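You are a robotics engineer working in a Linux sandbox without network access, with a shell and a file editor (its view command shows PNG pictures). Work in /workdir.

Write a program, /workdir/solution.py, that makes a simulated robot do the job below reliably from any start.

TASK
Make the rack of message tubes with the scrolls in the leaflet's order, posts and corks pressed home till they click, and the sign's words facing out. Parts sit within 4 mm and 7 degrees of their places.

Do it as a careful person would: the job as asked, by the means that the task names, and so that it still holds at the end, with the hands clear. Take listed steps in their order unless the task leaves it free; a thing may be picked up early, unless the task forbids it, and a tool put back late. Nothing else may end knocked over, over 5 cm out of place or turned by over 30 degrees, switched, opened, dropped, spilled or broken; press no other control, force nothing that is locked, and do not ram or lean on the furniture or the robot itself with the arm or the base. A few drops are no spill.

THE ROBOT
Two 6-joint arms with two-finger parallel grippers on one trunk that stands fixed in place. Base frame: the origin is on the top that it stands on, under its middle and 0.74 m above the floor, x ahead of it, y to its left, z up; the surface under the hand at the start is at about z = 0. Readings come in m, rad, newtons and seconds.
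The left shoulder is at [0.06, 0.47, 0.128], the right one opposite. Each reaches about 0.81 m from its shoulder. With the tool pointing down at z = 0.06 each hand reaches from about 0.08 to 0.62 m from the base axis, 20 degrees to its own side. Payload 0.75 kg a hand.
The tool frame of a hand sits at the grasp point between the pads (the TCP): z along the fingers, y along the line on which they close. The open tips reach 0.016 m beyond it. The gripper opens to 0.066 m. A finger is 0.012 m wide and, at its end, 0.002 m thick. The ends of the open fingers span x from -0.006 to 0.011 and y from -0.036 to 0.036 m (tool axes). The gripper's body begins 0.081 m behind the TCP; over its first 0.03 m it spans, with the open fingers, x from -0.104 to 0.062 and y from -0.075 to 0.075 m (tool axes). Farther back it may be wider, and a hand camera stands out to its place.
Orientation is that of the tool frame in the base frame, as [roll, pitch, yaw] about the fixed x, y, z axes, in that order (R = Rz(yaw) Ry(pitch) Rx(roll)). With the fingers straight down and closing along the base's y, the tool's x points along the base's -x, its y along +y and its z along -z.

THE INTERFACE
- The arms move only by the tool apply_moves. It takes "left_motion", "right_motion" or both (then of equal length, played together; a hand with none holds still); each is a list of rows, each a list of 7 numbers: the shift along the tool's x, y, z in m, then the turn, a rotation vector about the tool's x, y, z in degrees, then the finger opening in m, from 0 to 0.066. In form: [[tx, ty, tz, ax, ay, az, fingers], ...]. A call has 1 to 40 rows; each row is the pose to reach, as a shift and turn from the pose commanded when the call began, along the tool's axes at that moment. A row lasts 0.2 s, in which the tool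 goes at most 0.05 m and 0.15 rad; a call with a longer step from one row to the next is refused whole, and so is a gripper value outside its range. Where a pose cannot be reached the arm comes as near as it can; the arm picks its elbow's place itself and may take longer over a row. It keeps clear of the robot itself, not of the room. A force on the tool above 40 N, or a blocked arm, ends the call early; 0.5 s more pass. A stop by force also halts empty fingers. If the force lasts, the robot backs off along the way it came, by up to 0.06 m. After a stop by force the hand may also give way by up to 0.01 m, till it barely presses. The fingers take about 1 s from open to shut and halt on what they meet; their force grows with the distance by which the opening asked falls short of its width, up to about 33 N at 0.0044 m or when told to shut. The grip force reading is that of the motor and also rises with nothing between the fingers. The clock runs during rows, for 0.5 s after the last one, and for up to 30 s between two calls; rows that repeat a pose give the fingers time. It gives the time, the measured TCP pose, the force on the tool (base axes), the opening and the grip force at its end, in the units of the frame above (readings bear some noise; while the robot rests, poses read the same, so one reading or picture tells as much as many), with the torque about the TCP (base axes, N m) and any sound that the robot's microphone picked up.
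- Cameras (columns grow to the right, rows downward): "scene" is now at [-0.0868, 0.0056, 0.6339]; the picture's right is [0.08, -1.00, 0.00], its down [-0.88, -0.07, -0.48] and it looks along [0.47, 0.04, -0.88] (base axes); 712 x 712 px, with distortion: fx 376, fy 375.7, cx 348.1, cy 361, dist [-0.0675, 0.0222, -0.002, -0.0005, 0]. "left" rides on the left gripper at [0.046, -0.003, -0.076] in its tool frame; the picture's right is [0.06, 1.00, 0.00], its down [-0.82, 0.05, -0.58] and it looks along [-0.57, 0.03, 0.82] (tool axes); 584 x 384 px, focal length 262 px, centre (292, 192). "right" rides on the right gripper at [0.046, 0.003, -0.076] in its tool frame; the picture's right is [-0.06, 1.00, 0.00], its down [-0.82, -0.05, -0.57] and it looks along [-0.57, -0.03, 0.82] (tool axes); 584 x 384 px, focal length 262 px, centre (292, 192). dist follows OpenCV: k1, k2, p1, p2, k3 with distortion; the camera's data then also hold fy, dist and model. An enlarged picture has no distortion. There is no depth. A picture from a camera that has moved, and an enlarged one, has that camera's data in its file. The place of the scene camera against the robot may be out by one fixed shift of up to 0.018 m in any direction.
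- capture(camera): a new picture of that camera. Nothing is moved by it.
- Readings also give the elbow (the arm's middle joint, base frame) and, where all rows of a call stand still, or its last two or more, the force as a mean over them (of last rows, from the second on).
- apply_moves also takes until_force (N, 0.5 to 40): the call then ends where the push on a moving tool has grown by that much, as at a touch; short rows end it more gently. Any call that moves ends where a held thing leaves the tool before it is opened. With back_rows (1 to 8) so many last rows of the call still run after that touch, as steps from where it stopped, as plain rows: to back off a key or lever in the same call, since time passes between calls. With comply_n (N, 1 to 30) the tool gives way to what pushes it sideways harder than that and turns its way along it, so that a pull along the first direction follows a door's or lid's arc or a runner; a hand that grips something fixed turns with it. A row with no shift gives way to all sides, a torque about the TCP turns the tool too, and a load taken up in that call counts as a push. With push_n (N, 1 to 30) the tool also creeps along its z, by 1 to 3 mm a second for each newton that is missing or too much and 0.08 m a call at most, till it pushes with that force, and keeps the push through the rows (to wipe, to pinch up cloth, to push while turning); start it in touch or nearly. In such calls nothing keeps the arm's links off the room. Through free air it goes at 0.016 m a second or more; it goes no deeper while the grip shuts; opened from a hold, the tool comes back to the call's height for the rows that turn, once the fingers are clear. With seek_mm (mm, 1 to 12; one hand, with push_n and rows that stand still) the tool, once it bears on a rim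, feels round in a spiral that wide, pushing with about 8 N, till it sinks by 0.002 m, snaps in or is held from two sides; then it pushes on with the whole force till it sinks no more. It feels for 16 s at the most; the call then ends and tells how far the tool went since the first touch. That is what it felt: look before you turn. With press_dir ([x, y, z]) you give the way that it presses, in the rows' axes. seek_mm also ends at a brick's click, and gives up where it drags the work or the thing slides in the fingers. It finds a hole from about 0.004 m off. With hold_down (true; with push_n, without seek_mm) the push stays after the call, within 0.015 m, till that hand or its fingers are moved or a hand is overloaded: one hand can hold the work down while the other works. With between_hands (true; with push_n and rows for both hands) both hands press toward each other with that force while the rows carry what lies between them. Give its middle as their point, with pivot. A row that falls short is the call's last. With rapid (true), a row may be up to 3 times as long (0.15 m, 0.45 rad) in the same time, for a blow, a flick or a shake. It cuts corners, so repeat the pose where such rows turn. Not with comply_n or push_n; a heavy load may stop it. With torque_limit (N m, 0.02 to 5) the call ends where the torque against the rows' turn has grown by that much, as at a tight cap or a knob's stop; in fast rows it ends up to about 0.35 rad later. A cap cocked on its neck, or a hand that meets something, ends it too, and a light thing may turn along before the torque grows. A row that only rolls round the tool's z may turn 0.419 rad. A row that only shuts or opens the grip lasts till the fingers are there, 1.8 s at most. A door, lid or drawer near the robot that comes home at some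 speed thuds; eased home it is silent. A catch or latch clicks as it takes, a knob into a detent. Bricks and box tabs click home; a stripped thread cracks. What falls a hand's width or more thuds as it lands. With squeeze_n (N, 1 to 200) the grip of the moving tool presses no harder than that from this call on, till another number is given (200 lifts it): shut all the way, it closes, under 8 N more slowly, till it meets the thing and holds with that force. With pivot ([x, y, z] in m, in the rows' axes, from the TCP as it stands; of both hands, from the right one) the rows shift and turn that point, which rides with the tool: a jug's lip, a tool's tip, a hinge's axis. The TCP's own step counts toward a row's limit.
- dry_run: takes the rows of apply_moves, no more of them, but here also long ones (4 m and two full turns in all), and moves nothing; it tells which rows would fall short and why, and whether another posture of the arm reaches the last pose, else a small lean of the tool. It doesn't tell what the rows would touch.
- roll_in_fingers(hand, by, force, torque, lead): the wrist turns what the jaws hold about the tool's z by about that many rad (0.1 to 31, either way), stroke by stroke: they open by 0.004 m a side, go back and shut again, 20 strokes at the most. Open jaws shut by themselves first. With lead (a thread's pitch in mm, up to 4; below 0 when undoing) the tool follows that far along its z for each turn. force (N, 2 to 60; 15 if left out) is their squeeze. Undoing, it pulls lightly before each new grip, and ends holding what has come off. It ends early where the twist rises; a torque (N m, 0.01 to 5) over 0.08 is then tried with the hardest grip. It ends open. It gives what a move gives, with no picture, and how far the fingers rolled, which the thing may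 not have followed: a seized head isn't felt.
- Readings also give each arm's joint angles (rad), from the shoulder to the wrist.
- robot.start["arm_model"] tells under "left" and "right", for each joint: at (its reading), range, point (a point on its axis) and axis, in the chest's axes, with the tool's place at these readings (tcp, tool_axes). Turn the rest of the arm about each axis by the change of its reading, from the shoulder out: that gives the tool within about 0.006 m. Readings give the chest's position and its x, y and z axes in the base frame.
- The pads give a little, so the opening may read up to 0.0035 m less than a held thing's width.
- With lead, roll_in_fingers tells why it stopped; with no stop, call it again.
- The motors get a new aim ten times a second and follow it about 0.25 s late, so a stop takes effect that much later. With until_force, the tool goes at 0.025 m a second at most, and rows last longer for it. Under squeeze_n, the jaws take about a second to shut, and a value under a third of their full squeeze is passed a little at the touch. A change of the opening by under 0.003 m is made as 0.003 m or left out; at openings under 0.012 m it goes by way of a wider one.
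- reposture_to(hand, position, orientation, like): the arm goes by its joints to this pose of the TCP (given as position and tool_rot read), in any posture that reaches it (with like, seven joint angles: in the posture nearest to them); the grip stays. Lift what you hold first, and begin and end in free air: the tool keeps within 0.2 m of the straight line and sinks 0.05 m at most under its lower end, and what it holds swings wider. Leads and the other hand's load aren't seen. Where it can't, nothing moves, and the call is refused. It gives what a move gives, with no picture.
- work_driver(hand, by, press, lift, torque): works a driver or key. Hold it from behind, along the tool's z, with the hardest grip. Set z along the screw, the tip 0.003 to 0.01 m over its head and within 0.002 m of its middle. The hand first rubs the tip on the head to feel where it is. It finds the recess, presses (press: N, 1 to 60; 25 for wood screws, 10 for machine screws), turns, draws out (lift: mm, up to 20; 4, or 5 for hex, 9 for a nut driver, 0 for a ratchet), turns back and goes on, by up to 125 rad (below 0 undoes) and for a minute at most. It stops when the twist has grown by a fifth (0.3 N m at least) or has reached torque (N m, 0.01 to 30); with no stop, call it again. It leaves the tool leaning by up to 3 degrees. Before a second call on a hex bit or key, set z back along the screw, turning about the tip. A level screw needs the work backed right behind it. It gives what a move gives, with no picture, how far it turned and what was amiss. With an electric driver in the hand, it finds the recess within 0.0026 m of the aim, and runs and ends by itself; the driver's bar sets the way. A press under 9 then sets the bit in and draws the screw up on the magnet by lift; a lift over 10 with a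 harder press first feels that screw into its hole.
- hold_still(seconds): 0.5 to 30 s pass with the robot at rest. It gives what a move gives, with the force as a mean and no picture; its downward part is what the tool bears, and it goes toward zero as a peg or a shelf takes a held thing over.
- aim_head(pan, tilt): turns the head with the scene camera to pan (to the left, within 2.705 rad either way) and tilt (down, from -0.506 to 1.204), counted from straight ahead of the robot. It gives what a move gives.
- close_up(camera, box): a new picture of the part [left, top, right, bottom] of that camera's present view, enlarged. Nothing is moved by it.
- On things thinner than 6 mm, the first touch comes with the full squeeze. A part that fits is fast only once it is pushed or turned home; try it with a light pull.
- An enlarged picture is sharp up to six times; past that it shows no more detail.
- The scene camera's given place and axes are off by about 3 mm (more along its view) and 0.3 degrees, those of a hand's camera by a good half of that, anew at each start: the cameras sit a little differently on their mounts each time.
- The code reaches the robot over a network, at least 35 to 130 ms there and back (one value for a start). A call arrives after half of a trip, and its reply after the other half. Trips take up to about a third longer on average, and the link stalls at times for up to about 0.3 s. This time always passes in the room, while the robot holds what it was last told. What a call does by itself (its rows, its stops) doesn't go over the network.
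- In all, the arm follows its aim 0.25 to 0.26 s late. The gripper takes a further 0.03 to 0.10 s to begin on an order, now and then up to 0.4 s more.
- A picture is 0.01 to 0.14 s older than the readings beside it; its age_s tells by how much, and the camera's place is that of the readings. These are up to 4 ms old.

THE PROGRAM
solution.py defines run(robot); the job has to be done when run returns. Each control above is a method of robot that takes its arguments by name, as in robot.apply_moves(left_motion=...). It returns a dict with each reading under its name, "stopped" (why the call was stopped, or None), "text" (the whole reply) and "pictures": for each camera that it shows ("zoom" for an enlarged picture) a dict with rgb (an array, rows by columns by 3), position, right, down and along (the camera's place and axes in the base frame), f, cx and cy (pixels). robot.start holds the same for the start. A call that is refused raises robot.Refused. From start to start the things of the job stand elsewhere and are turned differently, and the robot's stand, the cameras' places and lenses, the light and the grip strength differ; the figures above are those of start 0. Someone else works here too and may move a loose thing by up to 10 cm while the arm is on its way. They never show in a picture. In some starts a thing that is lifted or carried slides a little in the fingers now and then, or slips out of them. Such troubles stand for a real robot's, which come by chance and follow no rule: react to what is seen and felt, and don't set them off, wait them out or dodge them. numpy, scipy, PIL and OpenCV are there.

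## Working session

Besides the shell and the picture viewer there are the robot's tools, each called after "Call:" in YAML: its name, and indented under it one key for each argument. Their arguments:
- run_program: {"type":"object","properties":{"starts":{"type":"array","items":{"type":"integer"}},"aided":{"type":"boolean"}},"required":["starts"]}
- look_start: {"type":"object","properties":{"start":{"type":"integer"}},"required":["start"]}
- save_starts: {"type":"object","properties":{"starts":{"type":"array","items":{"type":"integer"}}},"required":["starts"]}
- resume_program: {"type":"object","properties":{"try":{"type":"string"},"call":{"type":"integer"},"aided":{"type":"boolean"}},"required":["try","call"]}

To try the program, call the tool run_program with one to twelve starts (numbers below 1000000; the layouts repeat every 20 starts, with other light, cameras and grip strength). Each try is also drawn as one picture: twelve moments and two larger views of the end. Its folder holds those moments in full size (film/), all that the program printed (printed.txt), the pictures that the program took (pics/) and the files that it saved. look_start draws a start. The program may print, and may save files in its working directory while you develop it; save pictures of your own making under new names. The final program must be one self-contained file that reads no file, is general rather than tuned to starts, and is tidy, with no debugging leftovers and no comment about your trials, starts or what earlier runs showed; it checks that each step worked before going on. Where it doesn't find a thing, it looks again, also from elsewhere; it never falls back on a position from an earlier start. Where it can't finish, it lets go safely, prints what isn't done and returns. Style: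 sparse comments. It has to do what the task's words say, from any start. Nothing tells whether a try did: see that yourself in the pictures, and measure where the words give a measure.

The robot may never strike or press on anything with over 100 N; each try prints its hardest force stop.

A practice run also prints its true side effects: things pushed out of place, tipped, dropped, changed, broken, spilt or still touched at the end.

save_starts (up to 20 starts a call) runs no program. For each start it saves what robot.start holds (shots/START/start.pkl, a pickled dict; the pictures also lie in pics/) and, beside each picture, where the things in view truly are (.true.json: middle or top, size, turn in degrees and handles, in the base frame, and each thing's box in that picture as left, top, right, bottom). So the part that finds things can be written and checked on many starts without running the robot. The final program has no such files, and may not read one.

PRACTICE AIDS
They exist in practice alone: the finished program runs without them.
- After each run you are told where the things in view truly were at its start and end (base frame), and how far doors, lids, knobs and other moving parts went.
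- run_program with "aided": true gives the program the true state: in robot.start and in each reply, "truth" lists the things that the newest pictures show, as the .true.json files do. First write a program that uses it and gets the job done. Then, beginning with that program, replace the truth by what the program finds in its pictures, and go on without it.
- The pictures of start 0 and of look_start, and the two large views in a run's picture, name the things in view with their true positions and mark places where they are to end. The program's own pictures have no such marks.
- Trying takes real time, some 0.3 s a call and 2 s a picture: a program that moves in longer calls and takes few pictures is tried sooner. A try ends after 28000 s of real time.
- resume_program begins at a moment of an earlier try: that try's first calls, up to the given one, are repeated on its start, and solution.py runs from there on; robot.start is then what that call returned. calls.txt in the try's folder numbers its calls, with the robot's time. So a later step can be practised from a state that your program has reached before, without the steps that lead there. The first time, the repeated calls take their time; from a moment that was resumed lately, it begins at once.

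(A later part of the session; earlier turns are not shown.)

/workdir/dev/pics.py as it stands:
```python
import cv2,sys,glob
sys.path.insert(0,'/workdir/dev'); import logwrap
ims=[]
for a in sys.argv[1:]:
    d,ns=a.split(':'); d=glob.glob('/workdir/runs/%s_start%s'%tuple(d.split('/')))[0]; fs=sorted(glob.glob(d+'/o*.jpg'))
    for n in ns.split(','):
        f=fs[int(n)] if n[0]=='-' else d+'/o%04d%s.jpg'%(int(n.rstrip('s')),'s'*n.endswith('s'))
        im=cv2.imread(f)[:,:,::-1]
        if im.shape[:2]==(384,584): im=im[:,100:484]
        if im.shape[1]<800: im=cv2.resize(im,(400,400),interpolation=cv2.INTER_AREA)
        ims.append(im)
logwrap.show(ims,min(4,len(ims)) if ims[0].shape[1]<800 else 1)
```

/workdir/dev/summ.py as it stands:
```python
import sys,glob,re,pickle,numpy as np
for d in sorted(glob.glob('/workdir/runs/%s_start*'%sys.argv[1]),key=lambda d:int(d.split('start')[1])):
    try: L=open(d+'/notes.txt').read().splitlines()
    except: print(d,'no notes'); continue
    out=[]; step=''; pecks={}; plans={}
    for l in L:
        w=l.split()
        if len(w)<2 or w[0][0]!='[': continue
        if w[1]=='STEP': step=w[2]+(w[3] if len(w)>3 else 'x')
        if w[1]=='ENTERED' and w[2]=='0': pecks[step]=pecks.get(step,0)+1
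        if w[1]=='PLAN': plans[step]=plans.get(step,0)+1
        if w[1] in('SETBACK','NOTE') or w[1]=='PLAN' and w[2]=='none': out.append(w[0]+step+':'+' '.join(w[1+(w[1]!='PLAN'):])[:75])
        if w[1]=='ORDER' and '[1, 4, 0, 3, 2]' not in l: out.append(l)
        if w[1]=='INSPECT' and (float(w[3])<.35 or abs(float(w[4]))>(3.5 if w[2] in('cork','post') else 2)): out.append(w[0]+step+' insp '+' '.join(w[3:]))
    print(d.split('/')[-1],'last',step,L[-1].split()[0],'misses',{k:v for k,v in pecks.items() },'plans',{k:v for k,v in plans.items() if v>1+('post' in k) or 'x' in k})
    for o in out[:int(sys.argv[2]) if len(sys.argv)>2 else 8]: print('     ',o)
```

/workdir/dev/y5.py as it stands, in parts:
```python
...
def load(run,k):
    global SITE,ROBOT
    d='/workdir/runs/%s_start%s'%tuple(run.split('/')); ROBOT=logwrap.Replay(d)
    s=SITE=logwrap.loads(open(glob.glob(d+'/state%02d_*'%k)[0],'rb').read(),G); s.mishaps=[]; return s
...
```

Call:
run_program:
  starts: [83,84,85,86,87,88,89,90]
  aided: true

```text
start 83: the program ran to its end; ended at 1097 s after 756 calls; force stops 0; side effects: none; picture: runs/043_start83/film.png
truly, at the start (base frame, m): rack top plate middle [0.27, 0.015, 0.021], turned -90.0 degrees; message tube middle [0.491, 0.413, 0.053], turned 81.0 degrees; pink message scroll middle [0.437, -0.292, 0.046], turned -90.0 degrees; message tube middle [0.585, 0.303, 0.012], turned 84.0 degrees; yellow message scroll middle [0.437, -0.151, 0.046], turned -90.0 degrees; message tube middle [0.325, 0.308, 0.053], turned -26.0 degrees; green message scroll middle [0.437, -0.339, 0.046], turned -90.0 degrees; message tube middle [0.49, 0.114, 0.053], turned -2.0 degrees; blue message scroll middle [0.437, -0.198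, 0.046], turned -90.0 degrees; message tube middle [0.447, 0.119, 0.053], turned -109.0 degrees; purple message scroll middle [0.437, -0.245, 0.046], turned -90.0 degrees; rack sign middle [0.27, -0.225, 0.025], turned -90.0 degrees; rack post middle [0.214, 0.102, 0.019], turned -5.0 degrees; rack post middle [0.238, 0.318, 0.019], turned -140.0 degrees; cork stopper middle [0.346, 0.376, 0.021], turned -38.0 degrees; cork stopper middle [0.392, 0.29, 0.021], turned 95.0 degrees
truly, at the end (base frame, m): rack top plate middle [0.386, 0.015, 0.069], turned -90.0 degrees; message tube middle [0.386, 0.014, 0.063], turned 32.0 degrees; pink message scroll middle [0.389, 0.093, 0.057], turned 34.0 degrees; message tube middle [0.386, 0.094, 0.063], turned -32.0 degrees; yellow message scroll middle [0.386, 0.056, 0.057], turned -59.0 degrees; message tube middle [0.388, -0.025, 0.063], turned -56.0 degrees; green message scroll middle [0.385, 0.013, 0.057], turned -49.0 degrees; message tube middle [0.386, 0.055, 0.063], turned -11.0 degrees; blue message scroll middle [0.387, -0.027, 0.057], turned -55.0 degrees; message tube middle [0.388, -0.065, 0.063], turned -132.0 degrees; purple message scroll middle [0.387, -0.065, 0.057], turned -76.0 degrees; rack sign middle [0.353, 0.014, 0.035], turned -90.0 degrees; rack post middle [0.386, 0.124, 0.051], turned -125.0 degrees; rack post middle [0.388, -0.096, 0.051], turned 63.0 degrees; cork stopper middle [0.386, 0.094, 0.107], turned -78.0 degrees; cork stopper middle [0.386, 0.014, 0.107], turned 36.0 degrees
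setback: stopped in row 7 (left hand): the held thing left the tool; the commanded pose is now the measured one

start 84: the program ran to its end; ended at 1047 s after 723 calls; force stops 0; side effects: none; picture: runs/043_start84/film.png
truly, at the start (base frame, m): rack top plate middle [0.27, 0.015, 0.021], turned -90.0 degrees; message tube middle [0.504, 0.314, 0.053], turned 117.0 degrees; pink message scroll middle [0.437, -0.292, 0.046], turned -90.0 degrees; message tube middle [0.507, 0.378, 0.053], turned 131.0 degrees; yellow message scroll middle [0.437, -0.151, 0.046], turned -90.0 degrees; message tube middle [0.371, 0.402, 0.053], turned 47.0 degrees; green message scroll middle [0.437, -0.339, 0.046], turned -90.0 degrees; message tube middle [0.364, 0.181, 0.053], turned 140.0 degrees; blue message scroll middle [0.437, -0.198, 0.046], turned -90.0 degrees; message tube middle [0.452, -0.049, 0.053], turned -169.0 degrees; purple message scroll middle [0.437, -0.245, 0.046], turned -90.0 degrees; rack sign middle [0.27, -0.225, 0.025], turned -90.0 degrees; rack post middle [0.17, 0.212, 0.009], turned 139.0 degrees; rack post middle [0.183, 0.287, 0.009], turned 159.0 degrees; cork stopper middle [0.479, 0.271, 0.021], turned 178.0 degrees; cork stopper middle [0.434, 0.43, 0.013], turned -179.0 degrees
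truly, at the end (base frame, m): rack top plate middle [0.388, 0.012, 0.069], turned -90.0 degrees; message tube middle [0.387, 0.093, 0.063], turned 77.0 degrees; pink message scroll middle [0.386, 0.093, 0.057], turned -45.0 degrees; message tube middle [0.387, 0.053, 0.063], turned 90.0 degrees; yellow message scroll middle [0.387, 0.052, 0.057], turned -60.0 degrees; message tube middle [0.387, -0.028, 0.063], turned -4.0 degrees; green message scroll middle [0.387, 0.012, 0.057], turned -55.0 degrees; message tube middle [0.387, 0.013, 0.063], turned 120.0 degrees; blue message scroll middle [0.387, -0.029, 0.057], turned -46.0 degrees; message tube middle [0.387, -0.068, 0.063], turned -171.0 degrees; purple message scroll middle [0.386, -0.068, 0.057], turned -54.0 degrees; rack sign middle [0.353, 0.011, 0.035], turned -90.0 degrees; rack post middle [0.387, -0.098, 0.051], turned -77.0 degrees; rack post middle [0.387, 0.122, 0.051], turned -124.0 degrees; cork stopper middle [0.387, 0.053, 0.107], turned 129.0 degrees; cork stopper middle [0.387, -0.068, 0.107], turned 20.0 degrees
setback: the cork is not where it was

start 85: the program ran to its end; ended at 950 s after 656 calls; force stops 0; side effects: none; picture: runs/043_start85/film.png
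truly, at the start (base frame, m): rack top plate middle [0.27, 0.015, 0.021], turned -90.0 degrees; message tube middle [0.383, 0.396, 0.053], turned 10.0 degrees; pink message scroll middle [0.437, -0.292, 0.046], turned -90.0 degrees; message tube middle [0.33, 0.369, 0.053], turned 66.0 degrees; yellow message scroll middle [0.437, -0.151, 0.046], turned -90.0 degrees; message tube middle [0.576, 0.407, 0.012], turned 90.0 degrees; green message scroll middle [0.437, -0.339, 0.046], turned -90.0 degrees; message tube middle [0.51, 0.091, 0.053], turned -80.0 degrees; blue message scroll middle [0.437, -0.198, 0.046], turned -90.0 degrees; message tube middle [0.503, 0.008, 0.053], turned 88.0 degrees; purple message scroll middle [0.437, -0.245, 0.046], turned -90.0 degrees; rack sign middle [0.27, -0.225, 0.025], turned -90.0 degrees; rack post middle [0.187, 0.238, 0.011], turned 122.0 degrees; rack post middle [0.224, 0.316, 0.019], turned 138.0 degrees; cork stopper middle [0.353, 0.259, 0.021], turned 104.0 degrees; cork stopper middle [0.394, 0.329, 0.021], turned 34.0 degrees
truly, at the end (base frame, m): rack top plate middle [0.389, 0.015, 0.069], turned -91.0 degrees; message tube middle [0.388, 0.016, 0.063], turned -41.0 degrees; pink message scroll middle [0.39, 0.095, 0.057], turned 62.0 degrees; message tube middle [0.388, -0.024, 0.063], turned 26.0 degrees; yellow message scroll middle [0.388, 0.055, 0.057], turned -61.0 degrees; message tube middle [0.389, 0.095, 0.063], turned -28.0 degrees; green message scroll middle [0.389, 0.018, 0.057], turned -56.0 degrees; message tube middle [0.388, -0.064, 0.063], turned -100.0 degrees; blue message scroll middle [0.389, -0.025, 0.057], turned -48.0 degrees; message tube middle [0.388, 0.055, 0.063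], turned 89.0 degrees; purple message scroll middle [0.388, -0.064, 0.057], turned -82.0 degrees; rack sign middle [0.354, 0.016, 0.035], turned -90.0 degrees; rack post middle [0.388, -0.094, 0.051], turned 23.0 degrees; rack post middle [0.389, 0.126, 0.051], turned 14.0 degrees; cork stopper middle [0.389, 0.095, 0.107], turned 60.0 degrees; cork stopper middle [0.388, 0.055, 0.107], turned -15.0 degrees

start 86: the program ran to its end; ended at 189 s after 122 calls; force stops 0; side effects: tubes post1 is still touched; tubes post1 does not stay where it was left; picture: runs/043_start86/film.png
truly, at the start (base frame, m): rack top plate middle [0.27, 0.015, 0.021], turned -90.0 degrees; message tube middle [0.336, 0.277, 0.053], turned -102.0 degrees; pink message scroll middle [0.437, -0.292, 0.046], turned -90.0 degrees; message tube middle [0.412, 0.465, 0.012], turned -5.0 degrees; yellow message scroll middle [0.437, -0.151, 0.046], turned -90.0 degrees; message tube middle [0.519, 0.317, 0.053], turned -158.0 degrees; green message scroll middle [0.437, -0.339, 0.046], turned -90.0 degrees; message tube middle [0.493, 0.193, 0.053], turned -62.0 degrees; blue message scroll middle [0.437, -0.198, 0.046], turned -90.0 degrees; message tube middle [0.458, -0.016, 0.053], turned 51.0 degrees; purple message scroll middle [0.437, -0.245, 0.046], turned -90.0 degrees; rack sign middle [0.27, -0.225, 0.025], turned -90.0 degrees; rack post middle [0.184, -0.057, 0.009], turned -178.0 degrees; rack post middle [0.179, 0.008, 0.009], turned 44.0 degrees; cork stopper middle [0.508, 0.264, 0.021], turned -102.0 degrees; cork stopper middle [0.337, 0.432, 0.013], turned -180.0 degrees
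truly, at the end (base frame, m): rack top plate middle [0.27, 0.015, 0.021], turned -90.0 degrees; message tube middle [0.336, 0.277, 0.053], turned -102.0 degrees; pink message scroll middle [0.437, -0.292, 0.046], turned -90.0 degrees; message tube middle [0.412, 0.465, 0.012], turned -5.0 degrees; yellow message scroll middle [0.437, -0.151, 0.046], turned -90.0 degrees; message tube middle [0.519, 0.317, 0.053], turned -158.0 degrees; green message scroll middle [0.437, -0.339, 0.046], turned -90.0 degrees; message tube middle [0.493, 0.193, 0.053], turned -62.0 degrees; blue message scroll middle [0.437, -0.198, 0.046], turned -90.0 degrees; message tube middle [0.458, -0.016, 0.053], turned 51.0 degrees; purple message scroll middle [0.437, -0.245, 0.046], turned -90.0 degrees; rack sign middle [0.27, -0.225, 0.025], turned -90.0 degrees; rack post middle [0.387, 0.127, 0.051], turned -54.0 degrees; rack post middle [0.181, -0.116, 0.126], turned -176.0 degrees; cork stopper middle [0.508, 0.264, 0.021], turned -102.0 degrees; cork stopper middle [0.337, 0.432, 0.013], turned -180.0 degrees
setback: row 1 steps farther than a row can; nothing moved
setback: row 1 steps farther than a row can; nothing moved
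setback: row 1 steps farther than a row can; nothing moved
setback: row 1 steps farther than a row can; nothing moved
setback: row 1 steps farther than a row can; nothing moved
setback: row 1 steps farther than a row can; nothing moved
not done: too many setbacks; still to mount: 1 x post, 1 x plate, 5 x tube, 5 x scroll, 5 x cork, 1 x sign
setback: row 1 steps farther than a row can; nothing moved
setback: row 1 steps farther than a row can; nothing moved
setback: row 1 steps farther than a row can; nothing moved

start 87: the program ran to its end; ended at 995 s after 695 calls; force stops 0; side effects: none; picture: runs/043_start87/film.png
truly, at the start (base frame, m): rack top plate middle [0.27, 0.015, 0.021], turned -90.0 degrees; message tube middle [0.339, 0.27, 0.053], turned -133.0 degrees; pink message scroll middle [0.437, -0.292, 0.046], turned -90.0 degrees; message tube middle [0.52, 0.361, 0.053], turned -80.0 degrees; yellow message scroll middle [0.437, -0.151, 0.046], turned -90.0 degrees; message tube middle [0.316, 0.362, 0.053], turned -112.0 degrees; green message scroll middle [0.437, -0.339, 0.046], turned -90.0 degrees; message tube middle [0.437, 0.225, 0.056], turned -90.0 degrees; blue message scroll middle [0.437, -0.198, 0.046], turned -90.0 degrees; message tube middle [0.502, -0.125, 0.053], turned -70.0 degrees; purple message scroll middle [0.437, -0.245, 0.046], turned -90.0 degrees; rack sign middle [0.27, -0.225, 0.025], turned -90.0 degrees; rack post middle [0.25, 0.367, 0.019], turned -153.0 degrees; rack post middle [0.2, 0.294, 0.017], turned 146.0 degrees; cork stopper middle [0.476, 0.279, 0.021], turned 155.0 degrees; cork stopper middle [0.567, 0.274, 0.011], turned 63.0 degrees
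truly, at the end (base frame, m): rack top plate middle [0.386, 0.015, 0.069], turned -90.0 degrees; message tube middle [0.385, 0.016, 0.063], turned -153.0 degrees; pink message scroll middle [0.383, 0.095, 0.057], turned 61.0 degrees; message tube middle [0.385, -0.025, 0.063], turned -132.0 degrees; yellow message scroll middle [0.385, 0.055, 0.057], turned -60.0 degrees; message tube middle [0.385, 0.096, 0.063], turned -143.0 degrees; green message scroll middle [0.385, 0.015, 0.057], turned -47.0 degrees; message tube middle [0.385, 0.055, 0.063], turned -110.0 degrees; blue message scroll middle [0.383, -0.025, 0.057], turned -49.0 degrees; message tube middle [0.385, -0.065, 0.063], turned -60.0 degrees; purple message scroll middle [0.384, -0.066, 0.057], turned -70.0 degrees; rack sign middle [0.352, 0.016, 0.035], turned -90.0 degrees; rack post middle [0.386, -0.095, 0.051], turned 104.0 degrees; rack post middle [0.386, 0.125, 0.051], turned -98.0 degrees; cork stopper middle [0.385, 0.055, 0.107], turned 121.0 degrees; cork stopper middle [0.385, -0.065, 0.107], turned 150.0 degrees
setback: the cork is not where it was

start 88: the program ran to its end; ended at 1082 s after 788 calls; force stops 0; side effects: none; picture: runs/043_start88/film.png
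truly, at the start (base frame, m): rack top plate middle [0.27, 0.015, 0.021], turned -90.0 degrees; message tube middle [0.364, 0.299, 0.053], turned -152.0 degrees; pink message scroll middle [0.437, -0.292, 0.046], turned -90.0 degrees; message tube middle [0.492, 0.341, 0.053], turned -101.0 degrees; yellow message scroll middle [0.437, -0.151, 0.046], turned -90.0 degrees; message tube middle [0.382, 0.466, 0.012], turned -6.0 degrees; green message scroll middle [0.437, -0.339, 0.046], turned -90.0 degrees; message tube middle [0.487, 0.138, 0.053], turned 112.0 degrees; blue message scroll middle [0.437, -0.198, 0.046], turned -90.0 degrees; message tube middle [0.492, -0.129, 0.053], turned 9.0 degrees; purple message scroll middle [0.437, -0.245, 0.046], turned -90.0 degrees; rack sign middle [0.27, -0.225, 0.025], turned -90.0 degrees; rack post middle [0.311, 0.176, 0.019], turned 49.0 degrees; rack post middle [0.282, 0.368, 0.019], turned -82.0 degrees; cork stopper middle [0.503, 0.395, 0.021], turned 39.0 degrees; cork stopper middle [0.504, 0.246, 0.021], turned 19.0 degrees
truly, at the end (base frame, m): rack top plate middle [0.388, 0.016, 0.069], turned -90.0 degrees; message tube middle [0.388, 0.016, 0.063], turned 177.0 degrees; pink message scroll middle [0.387, 0.096, 0.057], turned -49.0 degrees; message tube middle [0.388, -0.024, 0.063], turned -152.0 degrees; yellow message scroll middle [0.387, 0.056, 0.057], turned -59.0 degrees; message tube middle [0.387, 0.095, 0.063], turned -137.0 degrees; green message scroll middle [0.388, 0.018, 0.057], turned -47.0 degrees; message tube middle [0.387, 0.056, 0.063], turned 91.0 degrees; blue message scroll middle [0.387, -0.023, 0.057], turned -45.0 degrees; message tube middle [0.386, -0.064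, 0.063], turned 18.0 degrees; purple message scroll middle [0.385, -0.063, 0.057], turned -85.0 degrees; rack sign middle [0.354, 0.016, 0.035], turned -90.0 degrees; rack post middle [0.387, 0.126, 0.051], turned -106.0 degrees; rack post middle [0.388, -0.094, 0.051], turned 124.0 degrees; cork stopper middle [0.387, 0.095, 0.107], turned 9.0 degrees; cork stopper middle [0.387, 0.056, 0.107], turned -21.0 degrees
setback: the cork is not where it was

start 89: the program ran to its end; ended at 1058 s after 752 calls; force stops 0; side effects: none; picture: runs/043_start89/film.png
truly, at the start (base frame, m): rack top plate middle [0.27, 0.015, 0.021], turned -90.0 degrees; message tube middle [0.577, 0.259, 0.012], turned -95.0 degrees; pink message scroll middle [0.437, -0.292, 0.046], turned -90.0 degrees; message tube middle [0.32, 0.429, 0.043], turned -52.0 degrees; yellow message scroll middle [0.437, -0.151, 0.046], turned -90.0 degrees; message tube middle [0.583, 0.329, 0.012], turned 90.0 degrees; green message scroll middle [0.437, -0.339, 0.046], turned -90.0 degrees; message tube middle [0.508, 0.199, 0.053], turned 150.0 degrees; blue message scroll middle [0.437, -0.198, 0.046], turned -90.0 degrees; message tube middle [0.398, 0.204, 0.053], turned 42.0 degrees; purple message scroll middle [0.437, -0.245, 0.046], turned -90.0 degrees; rack sign middle [0.27, -0.225, 0.025], turned -90.0 degrees; rack post middle [0.167, 0.254, 0.009], turned 170.0 degrees; rack post middle [0.257, 0.316, 0.019], turned 58.0 degrees; cork stopper middle [0.363, 0.317, 0.021], turned 38.0 degrees; cork stopper middle [0.325, 0.271, 0.021], turned 105.0 degrees
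truly, at the end (base frame, m): rack top plate middle [0.39, 0.016, 0.069], turned -90.0 degrees; message tube middle [0.39, 0.097, 0.063], turned 148.0 degrees; pink message scroll middle [0.391, 0.096, 0.057], turned -51.0 degrees; message tube middle [0.389, 0.018, 0.063], turned -101.0 degrees; yellow message scroll middle [0.391, 0.058, 0.057], turned -59.0 degrees; message tube middle [0.39, 0.057, 0.063], turned -42.0 degrees; green message scroll middle [0.392, 0.018, 0.057], turned -46.0 degrees; message tube middle [0.39, -0.024, 0.063], turned 120.0 degrees; blue message scroll middle [0.391, -0.023, 0.057], turned -50.0 degrees; message tube middle [0.391, -0.064, 0.063], turned 20.0 degrees; purple message scroll middle [0.392, -0.064, 0.057], turned -82.0 degrees; rack sign middle [0.356, 0.017, 0.035], turned -90.0 degrees; rack post middle [0.389, 0.127, 0.051], turned 15.0 degrees; rack post middle [0.39, -0.093, 0.051], turned 136.0 degrees; cork stopper middle [0.39, 0.097, 0.107], turned 40.0 degrees; cork stopper middle [0.39, 0.057, 0.107], turned 86.0 degrees
setback: the tube is not where it was

start 90: the program ran to its end; ended at 1171 s after 853 calls; force stops 0; side effects: none; picture: runs/043_start90/film.png
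truly, at the start (base frame, m): rack top plate middle [0.27, 0.015, 0.021], turned -90.0 degrees; message tube middle [0.376, 0.286, 0.053], turned -69.0 degrees; pink message scroll middle [0.437, -0.292, 0.046], turned -90.0 degrees; message tube middle [0.362, 0.401, 0.053], turned 125.0 degrees; yellow message scroll middle [0.437, -0.151, 0.046], turned -90.0 degrees; message tube middle [0.501, 0.343, 0.053], turned 25.0 degrees; green message scroll middle [0.437, -0.339, 0.046], turned -90.0 degrees; message tube middle [0.473, 0.048, 0.053], turned 146.0 degrees; blue message scroll middle [0.437, -0.198, 0.046], turned -90.0 degrees; message tube middle [0.502, 0.216, 0.053], turned -172.0 degrees; purple message scroll middle [0.437, -0.245, 0.046], turned -90.0 degrees; rack sign middle [0.27, -0.225, 0.025], turned -90.0 degrees; rack post middle [0.213, 0.087, 0.019], turned -115.0 degrees; rack post middle [0.248, 0.194, 0.019], turned 115.0 degrees; cork stopper middle [0.487, 0.268, 0.021], turned -96.0 degrees; cork stopper middle [0.501, 0.407, 0.021], turned 124.0 degrees
truly, at the end (base frame, m): rack top plate middle [0.389, 0.017, 0.069], turned -90.0 degrees; message tube middle [0.389, -0.063, 0.063], turned -98.0 degrees; pink message scroll middle [0.389, 0.096, 0.057], turned 69.0 degrees; message tube middle [0.389, 0.056, 0.063], turned 84.0 degrees; yellow message scroll middle [0.389, 0.057, 0.057], turned -61.0 degrees; message tube middle [0.388, 0.017, 0.063], turned -17.0 degrees; green message scroll middle [0.389, 0.019, 0.057], turned -47.0 degrees; message tube middle [0.389, 0.097, 0.063], turned 119.0 degrees; blue message scroll middle [0.39, -0.025, 0.057], turned -50.0 degrees; message tube middle [0.389, -0.023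, 0.063], turned 158.0 degrees; purple message scroll middle [0.39, -0.064, 0.057], turned -84.0 degrees; rack sign middle [0.25, -0.22, 0.018], turned -79.0 degrees; rack post middle [0.388, -0.093, 0.051], turned 127.0 degrees; rack post middle [0.389, 0.127, 0.051], turned -24.0 degrees; cork stopper middle [0.389, 0.056, 0.107], turned -157.0 degrees; cork stopper middle [0.389, 0.097, 0.107], turned 83.0 degrees
setback: stopped in row 12 (right hand): the held thing left the tool; the commanded pose is now the measured one
setback: the fingers missed the sign
setback: the fingers missed the sign
setback: the fingers missed the sign
setback: the fingers missed the sign
setback: the sign is not where it was
not done: too many setbacks; still to mount: 1 x sign
```

```bash
cd /workdir; python3 dev/summ.py 043; tail -n 45 runs/043_start86/notes.txt | cut -c1-220; tail -n 25 runs/043_start86/calls.txt | cut -c1-200
```

```text
043_start83 last 20sign [753] misses {'2post': 1, '19cork': 2} plans {'2post': 3, '8tube': 2, '9tube': 2}
      [265]8tube:stopped in row 7 (left hand): the held thing left the tool; the commanded p
      [399]10scroll insp 0 0.0137
043_start84 last 20sign [720] misses {'2post': 1} plans {'2post': 3, '16cork': 2, '19cork': 2}
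      [376]12scroll insp 0 -0.742
      [405]13scroll insp 0 -0.845
      [475]16cork:the cork is not where it was
043_start85 last 20sign [653] misses {} plans {'9tube': 3}
      [269]9tube:the tube is held the wrong way round
043_start86 last 2post [113] misses {'1post': 1} plans {}
      [98]2post:the post lies otherwise than it seemed
      [113]2post:row 1 steps farther than a row can; nothing moved
      [113]2post:row 1 steps farther than a row can; nothing moved
      [113]2post:row 1 steps farther than a row can; nothing moved
      [113]2post:row 1 steps farther than a row can; nothing moved
      [113]2post:row 1 steps farther than a row can; nothing moved
      [113]2post:row 1 steps farther than a row can; nothing moved
      [113]2post:row 1 steps farther than a row can; nothing moved
043_start87 last 20sign [692] misses {} plans {'2post': 3, '16cork': 2, '19cork': 2}
      [454]16cork:the cork is not where it was
043_start88 last 20sign [785] misses {'17cork': 1, '20sign': 9} plans {'2post': 3, '18cork': 2}
      [554]18cork:the cork is not where it was
043_start89 last 20sign [749] misses {'20sign': 2} plans {'8tube': 3, '9tube': 2}
      [236]8tube:the tube is not where it was
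043_start90 last 20sign [849] misses {'1post': 1, '19cork': 1} plans {'2post': 3, '20sign': 6}
      [639]20sign:stopped in row 12 (right hand): the held thing left the tool; the commanded
      [684]20sign:the fingers missed the sign
      [720]20sign:the fingers missed the sign
      [765]20sign:the fingers missed the sign
      [810]20sign:the fingers missed the sign
      [849]20sign:the sign is not where it was
[85]   peck [ 0.3  1.4  0.1  0.6 -3.1  5.4] push 2.2
[86]   peck [ 0.4  1.4 -0.7  0.9  1.8  0.4] push 0.1
[87]   peck [ 0.5  2.3 -1.7  2.9  0.3  7.5] push 0.3
[88]   sink 1 [ 0.2  0.8  0.4  5.  -0.1  5. ] push 1.0 
[88] ENTERED 1
[89]    bear 4 [-0.   1.1 -8.5  8.1  2.6  1.9] F [0.0, 0.0, 4.4] 
[90]    bear 9 [ -0.4   1.1 -10.8   3.7   3.4   1.8] F [7.2, -7.3, 15.9] snap
[91] LETGO post [-0.5  1.2 -3.9]
[93]   grip 28 28.1
[94] STEP 2 post -0.11
[94] PLAN post cost 9.33 left from [-179.4  -14.4    8.5] up -0.0 pitch 90 (array([-92.5, 298.3,  19. ]), 0) cpu 1.6
[98]   fit post r7 [  0.8  -0.5  -1.3 -85.3 -82.8 -23.5] 0.742 
[98]   fit post r7 [  0.2  -0.   -0.6 -18.  -17.5  -4.6] 0.809 
[98] ENDS post up -0.0 0.0159 0.0507 FLIPPED
[98] SETBACK the post lies otherwise than it seemed
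[99] PLAN post cost 7.03 left from [-186.3   -7.2    8. ] up -0.0 pitch 60 (array([-190., -130.,    0.]), 1) cpu 1.2
[103]   fit post r7 [ 0.1  0.  -0.  -3.  -2.8  3.8] 0.9 
[103]   fit post r7 [0.1 0.1 0.3 7.7 7.5 4.2] 0.85 
[103] ENDS post up -0.0 0.0507 0.0998 
[106]   sink 1 [ 0.3  1.3 -1.5  4.2  1.6 -1.4] push -0.1 snap
[107]   grip 0 16.2
[112]   fit post r4 [-0.2  0.2 -1.5  2.5  1.7 -0.1] 0.742 unlocated
[112]   fit post r12 [ 0.2 -0.  -0.1  3.  10.9 -0.3] 0.744 unlocated
[112]   fit post r12 [ 0.2 -0.  -0.1  3.  10.9 -0.3] 0.744 unlocated
[112]   fit post r12 [-0.1  0.   0.  -1.3 -4.5  0.1] 0.676 unlocated
[112] ENDS post up 1.0 0.0998 0.168 
[113]   sink 0 [  6.1  -1.4 103.2 -32.4  -5.5  -0. ] push 62.7 snap
[113] LETGO post [ 0.   0.  99.2]
[113] SETBACK row 1 steps farther than a row can; nothing moved
[113] RECOVER
[113] SETBACK row 1 steps farther than a row can; nothing moved
[113] RECOVER
[113] SETBACK row 1 steps farther than a row can; nothing moved
[113] RECOVER
[113] SETBACK row 1 steps farther than a row can; nothing moved
[113] RECOVER
[113] SETBACK row 1 steps farther than a row can; nothing moved
[113] RECOVER
[113] SETBACK row 1 steps farther than a row can; nothing moved
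[113] RECOVER
[113] SETBACK row 1 steps farther than a row can; nothing moved
[113] RECOVER
[113] SETBACK row 1 steps farther than a row can; nothing moved
[113] RECOVER
[113] SETBACK row 1 steps farther than a row can; nothing moved
89 142.8 s apply_moves
90 143.8 s apply_moves
91 144.8 s apply_moves
92 145.7 s apply_moves
93 146.7 s apply_moves
94 148.9 s apply_moves
95 152.7 s apply_moves
96 155.1 s apply_moves
97 155.2 s capture
98 155.4 s close_up
99 157.9 s apply_moves
100 165.1 s apply_moves
101 167.6 s apply_moves
102 167.7 s capture
103 167.8 s close_up
104 168.9 s apply_moves
105 170.3 s apply_moves
106 171.1 s apply_moves
107 172.1 s apply_moves
108 175.1 s apply_moves
109 181.9 s apply_moves
110 183.5 s apply_moves
111 183.7 s capture
112 184.0 s close_up
113 188.3 s apply_moves
```

```bash
cd /workdir && awk '/STEP 20/{f=1} f' runs/043_start90/notes.txt | cut -c1-200 | head -80
```

```text
[631] STEP 20 sign 0
[631] PLAN sign cost 6.87 right from [ -95.1 -239.8   24.9] up 1.0 pitch 0 goal cpu 0.0
[634]   fit sign r7 [-0.  -0.3 -0.2  0.8 -0.3 -1.9] 0.941 
[637]   sink 1 [-0.  -0.7 -0.3 -7.1  5.1 -0.8] push -1.3 snap
[638]   grip 0 3.9
[639] SETBACK stopped in row 12 (right hand): the held thing left the tool; the commanded pose is now the measured one
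[639] RECOVER
[677]   fit base r5 [-0.2 -0.1  0.4  3.3  5.8  1.4] 0.779 
[677]   fit tube block r5 [-0.  -0.4  0.2  0.6 -1.8  1. ] 0.806 
[677]   fit scroll block r5 [ 0.2 -0.1 -0.3 -0.2  0.6 -0.5] 0.864 
[677]   fit sign r5 [-2.2  2.  -0.5 -1.5 -0.4 -3.8] 0.203 
[677]   fit sign r20 [ 0.   5.7 -0.1 -0.8 -1.1  1.7] 0.219 
[677] SURVEY 
[677] PLAN sign cost 8.16 right from [ -97.1 -232.2  155.8] up 1.0 pitch 0 goal cpu 0.0
[680]   fit sign r7 [-1.3  0.4 -0.1 -0.   1.4 -5.9] 0.55 
[683]   sink 1 [-1.1 -0.  -0.3 -2.3  0.   1. ] push 3.7 snapthud
[684]   grip 0 0
[684] SETBACK the fingers missed the sign
[684] RECOVER
[713]   fit base r5 [-0.3  0.   0.2 -0.2  2.9 -0.1] 0.698 
[713]   fit tube block r5 [ 0.   0.2 -0.1  0.2 -1.   0.1] 0.879 
[713]   fit scroll block r5 [-0.1  0.1  0.1  0.4 -0.2  0.1] 0.934 
[713]   fit sign r5 [ 2.9 -0.7  0.  -0.   0.8 10. ] 0.261 
[713]   fit sign r20 [ 23.7 -11.7   0.1   0.   -0.1  -1.3] 0.137 
[713] SURVEY 
[713] PLAN sign cost 9.56 right from [ -71.7 -244.2  155.9] up 1.0 pitch 0 goal cpu 0.0
[716]   fit sign r7 [-0.5  3.5  0.   0.6 -0.3 21.2] 0.516 
[719]   sink 1 [-0.2  0.1 -0.8 -5.6  3.  -2.8] push 2.0 snapthud
[720]   grip 0 0
[720] SETBACK the fingers missed the sign
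[720] RECOVER
[758]   fit base r5 [ 0.1 -0.  -0.   1.3  0.8  0.9] 0.781 
[758]   fit tube block r5 [-0.1  0.1  0.  -0.4  0.5 -0.5] 0.839 
[758]   fit scroll block r5 [ 0.2 -0.  -0.2 -0.1 -0.3 -0.1] 0.932 
[758]   fit sign r5 [  3.4  -1.3  -0.3  -1.5   1.  -21.8] 0.315 
[758]   fit sign r20 [ 0.  -0.  -0.1 -1.1  1.9 -1.8] 0.318 
[758] SURVEY 
[758] PLAN sign cost 10.5 right from [ -68.8 -242.1  155.5] up 1.0 pitch 0 goal cpu 0.0
[761]   fit sign r7 [ 0.3 -0.1  0.   0.7 -1.8  2.6] 0.409 
[764]   sink 1 [ 0.2  0.2 -0.3 -4.1  2.2 -1.1] push -0.1 snapthud
[765]   grip 0 0
[765] SETBACK the fingers missed the sign
[765] RECOVER
[803]   fit base r5 [ 0.4  0.  -0.7 -0.1  1.6 -0.5] 0.691 
[803]   fit tube block r5 [ 0.1 -0.  -0.  -0.5  0.5 -0.5] 0.825 
[803]   fit scroll block r5 [-0.3  0.1  0.3  0.3  0.5  0.2] 0.926 
[803]   fit sign r5 [-0.6 -0.1  0.3 -1.1  1.1 -3.3] 0.23 
[803]   fit sign r20 [-4.7 -2.6 -0.1  1.2 -3.5  8.2] 0.182 
[803] SURVEY 
[803] PLAN sign cost 11.6 right from [ -73.8 -244.9  155.7] up 1.0 pitch 0 goal cpu 0.0
[806]   fit sign r7 [ -3.8   2.4  -0.1   1.6  -0.2 -21. ] 0.529 
[809]   sink 1 [-0.8  0.8 -0.7 -0.4  1.7  2.3] push 4.8 snapthud
[810]   grip 0 0
[810] SETBACK the fingers missed the sign
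[810] RECOVER
[846]   fit base r5 [-0.3  0.   0.4 -1.   0.1 -0.1] 0.72 
[846]   fit tube block r5 [ 0.  -0.1  0.   0.4  0.   0.5] 0.833 
[846]   fit scroll block r5 [-0.  -0.  -0.   0.2  0.5  0.3] 0.908 
[846]   fit sign r5 [ 3.6  1.1  0.3  0.1 -1.3 18.7] 0.268 
[846]   fit sign r20 [ 5.4 16.3 -0.5 -1.3 -0.3 -3.8] 0.353 
[846] SURVEY 
[846] PLAN sign cost 12.7 right from [ -68.5 -225.1  155.4] up 1.0 pitch 0 goal cpu 0.0
[849]   fit sign r7 [  -0.1    1.3   -0.    -0.4   -0.7 -112.7] 0.29 
[849] SETBACK the sign is not where it was
[849] RECOVER
```

```bash
cd /workdir && python3 - <<'E'
import pickle,numpy as np
L=pickle.load(open('runs/043_start86/log.pkl','rb'))
for i in (109,110,113):
    e=L[i]; print(i,e[0],{k:(np.round(v[-1],3).tolist(),len(v)) if 'motion' in k else v for k,v in e[1].items()}); print(e[2]['text'][:1500]); print()
L=pickle.load(open('runs/043_start90/log.pkl','rb'))
for i in (638,639):
    e=L[i]; print(i,e[0],{k:(np.round(v[-1],3).tolist(),len(v)) if 'motion' in k else v for k,v in e[1].items()}); print(e[2]['text'][:900]); print()
print([x for e in L[-30:] if e[2].get('truth') for x in e[2]['truth'] if 'sign' in x['name']][-1])
E
python3 dev/pics.py 043/90:680,849
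```

```text
109 apply_moves {'left_motion': ([0.082, 0.098, 0.029, 40.227, -32.519, 145.773, 0.0], 30)}
t: 181.9
left_position: [0.1781, -0.1038, 0.1683]
left_tool_rot: [-3.019, 1.023, 3.131]
left_ft_force: [2.6, 14.6, 0.8]
left_wrist_torque: [-0.06, 0.21, -0.14]
left_gripper_width: 0.0162
left_gripper_force: 32.9
left_joint angles: [1.663, 0.77, 0.0, 0.902, -1.033, 1.466, 1.7]
left_elbow: [0.0369, 0.22, 0.3021]
right_position: [0.2502, -0.4479, 0.2964]
right_tool_rot: [-3.138, -0.011, -3.136]
right_ft_force: [1.2, 0.6, 0.1]
right_wrist_torque: [0.01, -0.02, 0.03]
right_gripper_width: 0.0281
right_gripper_force: 0.1
right_joint angles: [0.117, -0.517, 0.0, 1.826, -0.002, 1.843, 0.11]
right_elbow: [-0.0358, -0.481, 0.4179]
left joints allow a turn about the tool's z of: [4.712, -1.222]
chest position: [-0.0, 0.0, 0.1281]
chest axes: [[1.0, 0.0, 0.0], [0.0, 1.0, 0.0], [0.0, 0.0, 1.0]]
head pan, tilt: [0.0, 0.901]

110 apply_moves {'left_motion': ([0.097, 0.007, 0.057, -0.703, -0.511, 1.667, 0.0], 11)}
t: 183.5
left_position: [0.1818, -0.1053, 0.1382]
left_tool_rot: [-3.009, 1.033, -3.135]
left_ft_force: [0.9, -4.2, 7.2]
left_wrist_torque: [0.21, 0.01, 0.34]
left_gripper_width: 0.0162
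left_gripper_force: 33.5
left_joint angles: [1.658, 0.801, 0.0, 0.951, -1.052, 1.428, 1.777]
left_elbow: [0.0371, 0.214, 0.2941]
left hand out of reach, approached as far as the arm can: row 5 (row 5: the arm would meet the robot's body; short by 0.008 m and 0.0 rad)
right_position: [0.2502, -0.4479, 0.2964]
right_tool_rot: [-3.138, -0.011, -3.136]
right_ft_force: [0.7, -0.1, 0.6]
right_wrist_torque: [-0.01, -0.02, -0.01]
right_gripper_width: 0.0281
right_gripper_force: 0.0
right_joint angles: [0.117, -0.517, 0.0, 1.826, -0.002, 1.845, 0.11]
right_elbow: [-0.0358, -0.481, 0.4179]
left joints allow a turn about the tool's z of: [4.712, -1.222]
the left forearm leant on something, up to 5 N
chest position: [-0.0, 0.0, 0.1281]
chest axes: [[1.0, 0.0, 0.0], [0.0, 1.0, 0.0], [0.0, 0.0, 1.0]]
head pan, tilt: [0.0, 0.901]

113 apply_moves {'left_motion': ([0.015, 0.0, 0.008, -0.13, -0.163, -0.249, 0.0], 19)}
t: 188.3
left_position: [0.1831, -0.1052, 0.1357]
left_tool_rot: [-3.004, 1.039, -3.128]
left_ft_force: [1.2, -3.5, 7.9]
left_wrist_torque: [0.25, 0.03, 0.33]
left_gripper_width: 0.0162
left_gripper_force: 33.3
left_joint angles: [1.656, 0.805, 0.0, 0.956, -1.059, 1.424, 1.785]
left_elbow: [0.0379, 0.2131, 0.2931]
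left hand out of reach, approached as far as the arm can: row 18 (row 18: the arm would meet the robot's body; short by 0.009 m and 0.0 rad)
right_position: [0.2502, -0.4479, 0.2964]
right_tool_rot: [-3.138, -0.009, -3.136]
right_ft_force: [1.4, 1.2, 0.4]
right_wrist_torque: [0.0, 0.04, 0.01]
right_gripper_width: 0.0281
right_gripper_force: 0.0
right_joint angles: [0.117, -0.517, 0.0, 1.826, -0.002, 1.845, 0.11]
right_elbow: [-0.0358, -0.481, 0.4179]
left joints allow a turn about the tool's z of: [4.712, -1.222]
the left forearm leant on something, up to 6 N
chest position: [-0.0, 0.0, 0.1281]
chest axes: [[1.0, 0.0, 0.0], [0.0, 1.0, 0.0], [0.0, 0.0, 1.0]]
head pan, tilt: [0.0, 0.901]

638 apply_moves {'right_motion': ([0.0, 0.0, 0.0, -0.0, 0.0, 0.0, 0.0], 1), 'squeeze_n': 200}
t: 870.1
left_position: [0.2477, 0.4467, 0.2974]
left_tool_rot: [-3.14, -0.009, -3.138]
left_ft_force: [-0.1, -1.1, 0.0]
left_mean force: [0.47, -0.12, 0.28]
left_wrist_torque: [0.0, 0.0, -0.01]
left_gripper_width: 0.035
left_gripper_force: 0.0
left_joint angles: [0.122, -0.524, 0.0, 1.826, 0.002, 1.848, 0.124]
left_elbow: [-0.038, 0.4821, 0.418]
right_position: [0.2702, -0.2264, 0.0507]
right_tool_rot: [3.129, 0.007, 1.538]
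right_ft_force: [0.0, -0.6, 5.5]
right_mean force: [0.6, 0.57, 6.24]
right_wrist_torque: [-0.02, 0.09, -0.03]
right_gripper_width: 0.0039
right_gripper_force: 33.0
right_joint angles: [0.867, 0.058, 0.0, 2.131, -0.017, 0.951, 2.48]
right_elbow: [0.1099, -0.4111, 0.4239]
right joints allow a turn about the tool's z of: [0.524, -5.411]
chest position: [-0.0001, -0.0001, 0.1281]
chest axes: [[1.0, 0.0, 0.0], [0.0, 1.0, 0.0], [0.0, 0.0, 1.0]]
head pan, tilt: [-0.002, 0.9

639 apply_moves {'right_motion': ([-0.001, 0.004, -0.144, -1.518, 1.517, 0.686, 0.0], 12)}
t: 873.7
left_position: [0.2477, 0.4467, 0.2974]
left_tool_rot: [-3.14, -0.009, -3.138]
left_ft_force: [0.1, 0.6, 0.6]
left_wrist_torque: [0.01, -0.01, 0.0]
left_gripper_width: 0.035
left_gripper_force: 0.1
left_joint angles: [0.122, -0.524, 0.0, 1.826, 0.002, 1.848, 0.124]
left_elbow: [-0.038, 0.4821, 0.418]
right_position: [0.2709, -0.2275, 0.1816]
right_tool_rot: [3.124, 0.007, 1.531]
right_ft_force: [-3.8, -4.6, -3.0]
right_wrist_torque: [0.32, -0.15, 0.04]
right_gripper_width: 0.0
right_gripper_force: 26.0
right_joint angles: [0.866, -0.115, 0.0, 1.861, -0.017, 1.391, 2.478]
right_elbow: [0.0761, -0.4511, 0.4331]
right joints allow a turn about the tool's z of: [0.524, -5.411]
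chest position: [-0.0001, -0.0001, 0.1281]
chest axes: [[1.0, 0.0, 0.0], [0.0, 1.0, 0.0], [0.0, 0.0, 1.0]]
head pan, tilt: [-0.002, 0.901]
heard: thud
stopped in row 12 (right hand): the held thing left the to

{'name': 'rack sign', 'centre': [0.25, -0.22, 0.018], 'size': [0.08, 0.005, 0.03], 'yaw': -79.0, 'tilt': 104, 'foot_top_z': [0.01, 0.026]}
```

View /workdir/v/a.png

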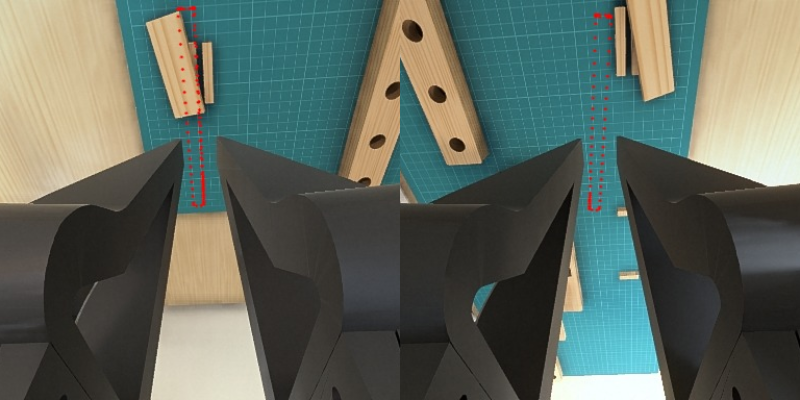

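```bash
cd /workdir && cat > dev/msg.py <<'E'
import pickle,glob,re,sys,collections,numpy as np
known=('t:','left_','right_','chest','head pan','left joints allow','right joints allow')
C=collections.Counter(); ex={}
for d in sorted(glob.glob('/workdir/runs/0*_start*')):
    n=int(d.split('/')[-1][:3])
    if n<int(sys.argv[1]): continue
    try: L=pickle.load(open(d+'/log.pkl','rb'))
    except Exception as e: continue
    for i,e in enumerate(L):
        for l in (e[2].get('text') or '').splitlines() if e[0] in('apply_moves','reposture_to') else []:
            if not l.startswith(known):
                k=re.sub(r'[-\d.]+','#',l)[:130]; C[k]+=1; ex.setdefault(k,[]).append('%s:%d'%(d[-11:].replace('_start','/'),i))
for k,v in C.most_common(): print(v,k,ex[k][:7] if v<60 else '')
E
python3 dev/msg.py 27; python3 - <<'E'
import pickle
L=pickle.load(open('/workdir/runs/043_start86/log.pkl','rb'))
print({k:v for k,v in L[110][2].items() if k not in('text','pictures','truth')})
E
```

```text
266 heard: snap 
5 stopped in row # (right hand): the held thing left the tool; the commanded pose is now the measured one ['027/49:435', '035/76:216', '037/65:137', '040/67:158', '043/90:639']
2 stopped in row # (left hand): the held thing left the tool; the commanded pose is now the measured one ['035/76:379', '043/83:265']
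2 heard: thud ['040/67:158', '043/90:639']
2 left hand out of reach, approached as far as the arm can: row # (row #: the arm would meet the robot's body; short by # m and # ra ['043/86:110', '043/86:113']
2 the left forearm leant on something, up to # N ['043/86:110', '043/86:113']
{'stopped': None, 't': 183.5, 'left_position': [0.1818, -0.1053, 0.1382], 'left_tool_rot': [-3.009, 1.033, -3.135], 'left_ft_force': [0.9, -4.2, 7.2], 'left_wrist_torque': [0.21, 0.01, 0.34], 'left_gripper_width': 0.0162, 'left_gripper_force': 33.5, 'left_joint angles': [1.658, 0.801, 0.0, 0.951, -1.052, 1.428, 1.777], 'left_elbow': [0.0371, 0.214, 0.2941], 'left hand out of reach, approached as far as the arm can': "row 5 (row 5: the arm would meet the robot's body; short by 0.008 m and 0.0 rad)", 'right_position': [0.2502, -0.4479, 0.2964], 'right_tool_rot': [-3.138, -0.011, -3.136], 'right_ft_force': [0.7, -0.1, 0.6], 'right_wrist_torque': [-0.01, -0.02, -0.01], 'right_gripper_width': 0.0281, 'right_gripper_force': 0.0, 'right_joint angles': [0.117, -0.517, 0.0, 1.826, -0.002, 1.845, 0.11], 'right_elbow': [-0.0358, -0.481, 0.4179], "left joints allow a turn about the tool's z of": [4.712, -1.222], 'the left forearm leant on something, up to 5 N': '', 'chest position': [-0.0, 0.0, 0.1281], 'chest axes': [[1.0, 0.0, 0.0], [0.0, 1.0, 0.0], [0.0, 0.0, 1.0]], 'head pan, tilt': [0.0, 0.901]}
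```

```bash
cd /workdir && cat > dev/trunk.py <<'E'
import pickle,glob,sys,numpy as np
from scipy.spatial.transform import Rotation as R
out=[]
for d in sorted(glob.glob('/workdir/runs/0*_start*')):
    n=int(d.split('/')[-1][:3])
    if n<int(sys.argv[1]): continue
    try: L=pickle.load(open(d+'/log.pkl','rb'))
    except Exception as e: continue
    best=(9,)
    for i,e in enumerate(L):
        r=e[2]
        if e[0]!='apply_moves': continue
        s='left' if 'left_motion' in e[1] else 'right'
        if s+'_elbow' not in r: continue
        el=np.array(r[s+'_elbow']); w=np.array(r[s+'_position'])-.2*R.from_euler('xyz',r[s+'_tool_rot']).as_matrix()[:,2]
        P=np.linspace(el,w,30); k=np.hypot(P[:,0],P[:,1]).argmin()
        best=min(best,(round(float(np.hypot(*P[k,:2])),3),i,s,P[k].round(3).tolist(),w.round(3).tolist()))
    out.append((best,d[-11:]))
for b in sorted(out)[:22]: print(b)
E
python3 dev/trunk.py 24; python3 dev/pics.py 043/86:111,112s
```

```text
((0.017, 109, 'left', [0.016, -0.006, 0.279], [0.009, -0.078, 0.272]), '043_start86')
((0.082, 56, 'left', [-0.026, 0.078, 0.122], [-0.026, 0.078, 0.122]), '043_start83')
((0.084, 52, 'left', [-0.016, 0.083, 0.159], [-0.016, 0.083, 0.159]), '024_start43')
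((0.108, 627, 'left', [0.108, 0.011, 0.225], [0.114, -0.056, 0.199]), '024_start44')
((0.116, 52, 'right', [0.115, -0.016, 0.212], [0.124, 0.06, 0.181]), '024_start46')
((0.13, 92, 'left', [0.079, 0.104, 0.282], [0.079, 0.104, 0.282]), '037_start64')
((0.131, 42, 'right', [0.094, -0.09, 0.22], [0.094, -0.09, 0.22]), '035_start71')
((0.133, 43, 'left', [0.094, 0.094, 0.205], [0.094, 0.094, 0.205]), '035_start75')
((0.134, 571, 'right', [0.132, -0.023, 0.17], [0.136, 0.002, 0.152]), '038_start74')
((0.135, 55, 'left', [0.134, 0.019, 0.188], [0.137, 0.002, 0.177]), '043_start87')
((0.135, 59, 'left', [0.134, 0.02, 0.283], [0.137, 0.0, 0.277]), '024_start47')
((0.135, 615, 'right', [0.134, -0.021, 0.17], [0.138, 0.004, 0.153]), '027_start54')
((0.136, 597, 'left', [0.135, 0.019, 0.206], [0.139, -0.008, 0.191]), '038_start67')
((0.137, 583, 'right', [0.135, -0.023, 0.2], [0.144, 0.03, 0.171]), '038_start82')
((0.137, 605, 'right', [0.135, -0.025, 0.203], [0.144, 0.028, 0.173]), '037_start62')
((0.138, 43, 'left', [0.073, 0.117, 0.212], [0.073, 0.117, 0.212]), '027_start55')
((0.138, 580, 'right', [0.135, -0.026, 0.218], [0.145, 0.029, 0.191]), '024_start42')
((0.139, 85, 'left', [0.098, 0.099, 0.321], [0.098, 0.099, 0.321]), '035_start77')
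((0.143, 43, 'left', [0.109, 0.092, 0.224], [0.109, 0.092, 0.224]), '037_start66')
((0.146, 56, 'left', [0.144, 0.024, 0.163], [0.146, 0.016, 0.157]), '035_start76')
((0.149, 98, 'left', [0.147, 0.027, 0.165], [0.148, 0.019, 0.158]), '037_start96')
((0.153, 92, 'left', [0.15, 0.032, 0.306], [0.15, 0.032, 0.306]), '038_start79')[ WARN:0@0.007] global loadsave.cpp:275 findDecoder imread_('/workdir/runs/043_start86/o0111.jpg'): can't open/read file: check file path/integrity
Traceback (most recent call last):
  File "/workdir/dev/pics.py", line 8, in <module>
    im=cv2.imread(f)[:,:,::-1]
       ~~~~~~~~~~~~~^^^^^^^^^^
TypeError: 'NoneType' object is not subscriptable
```

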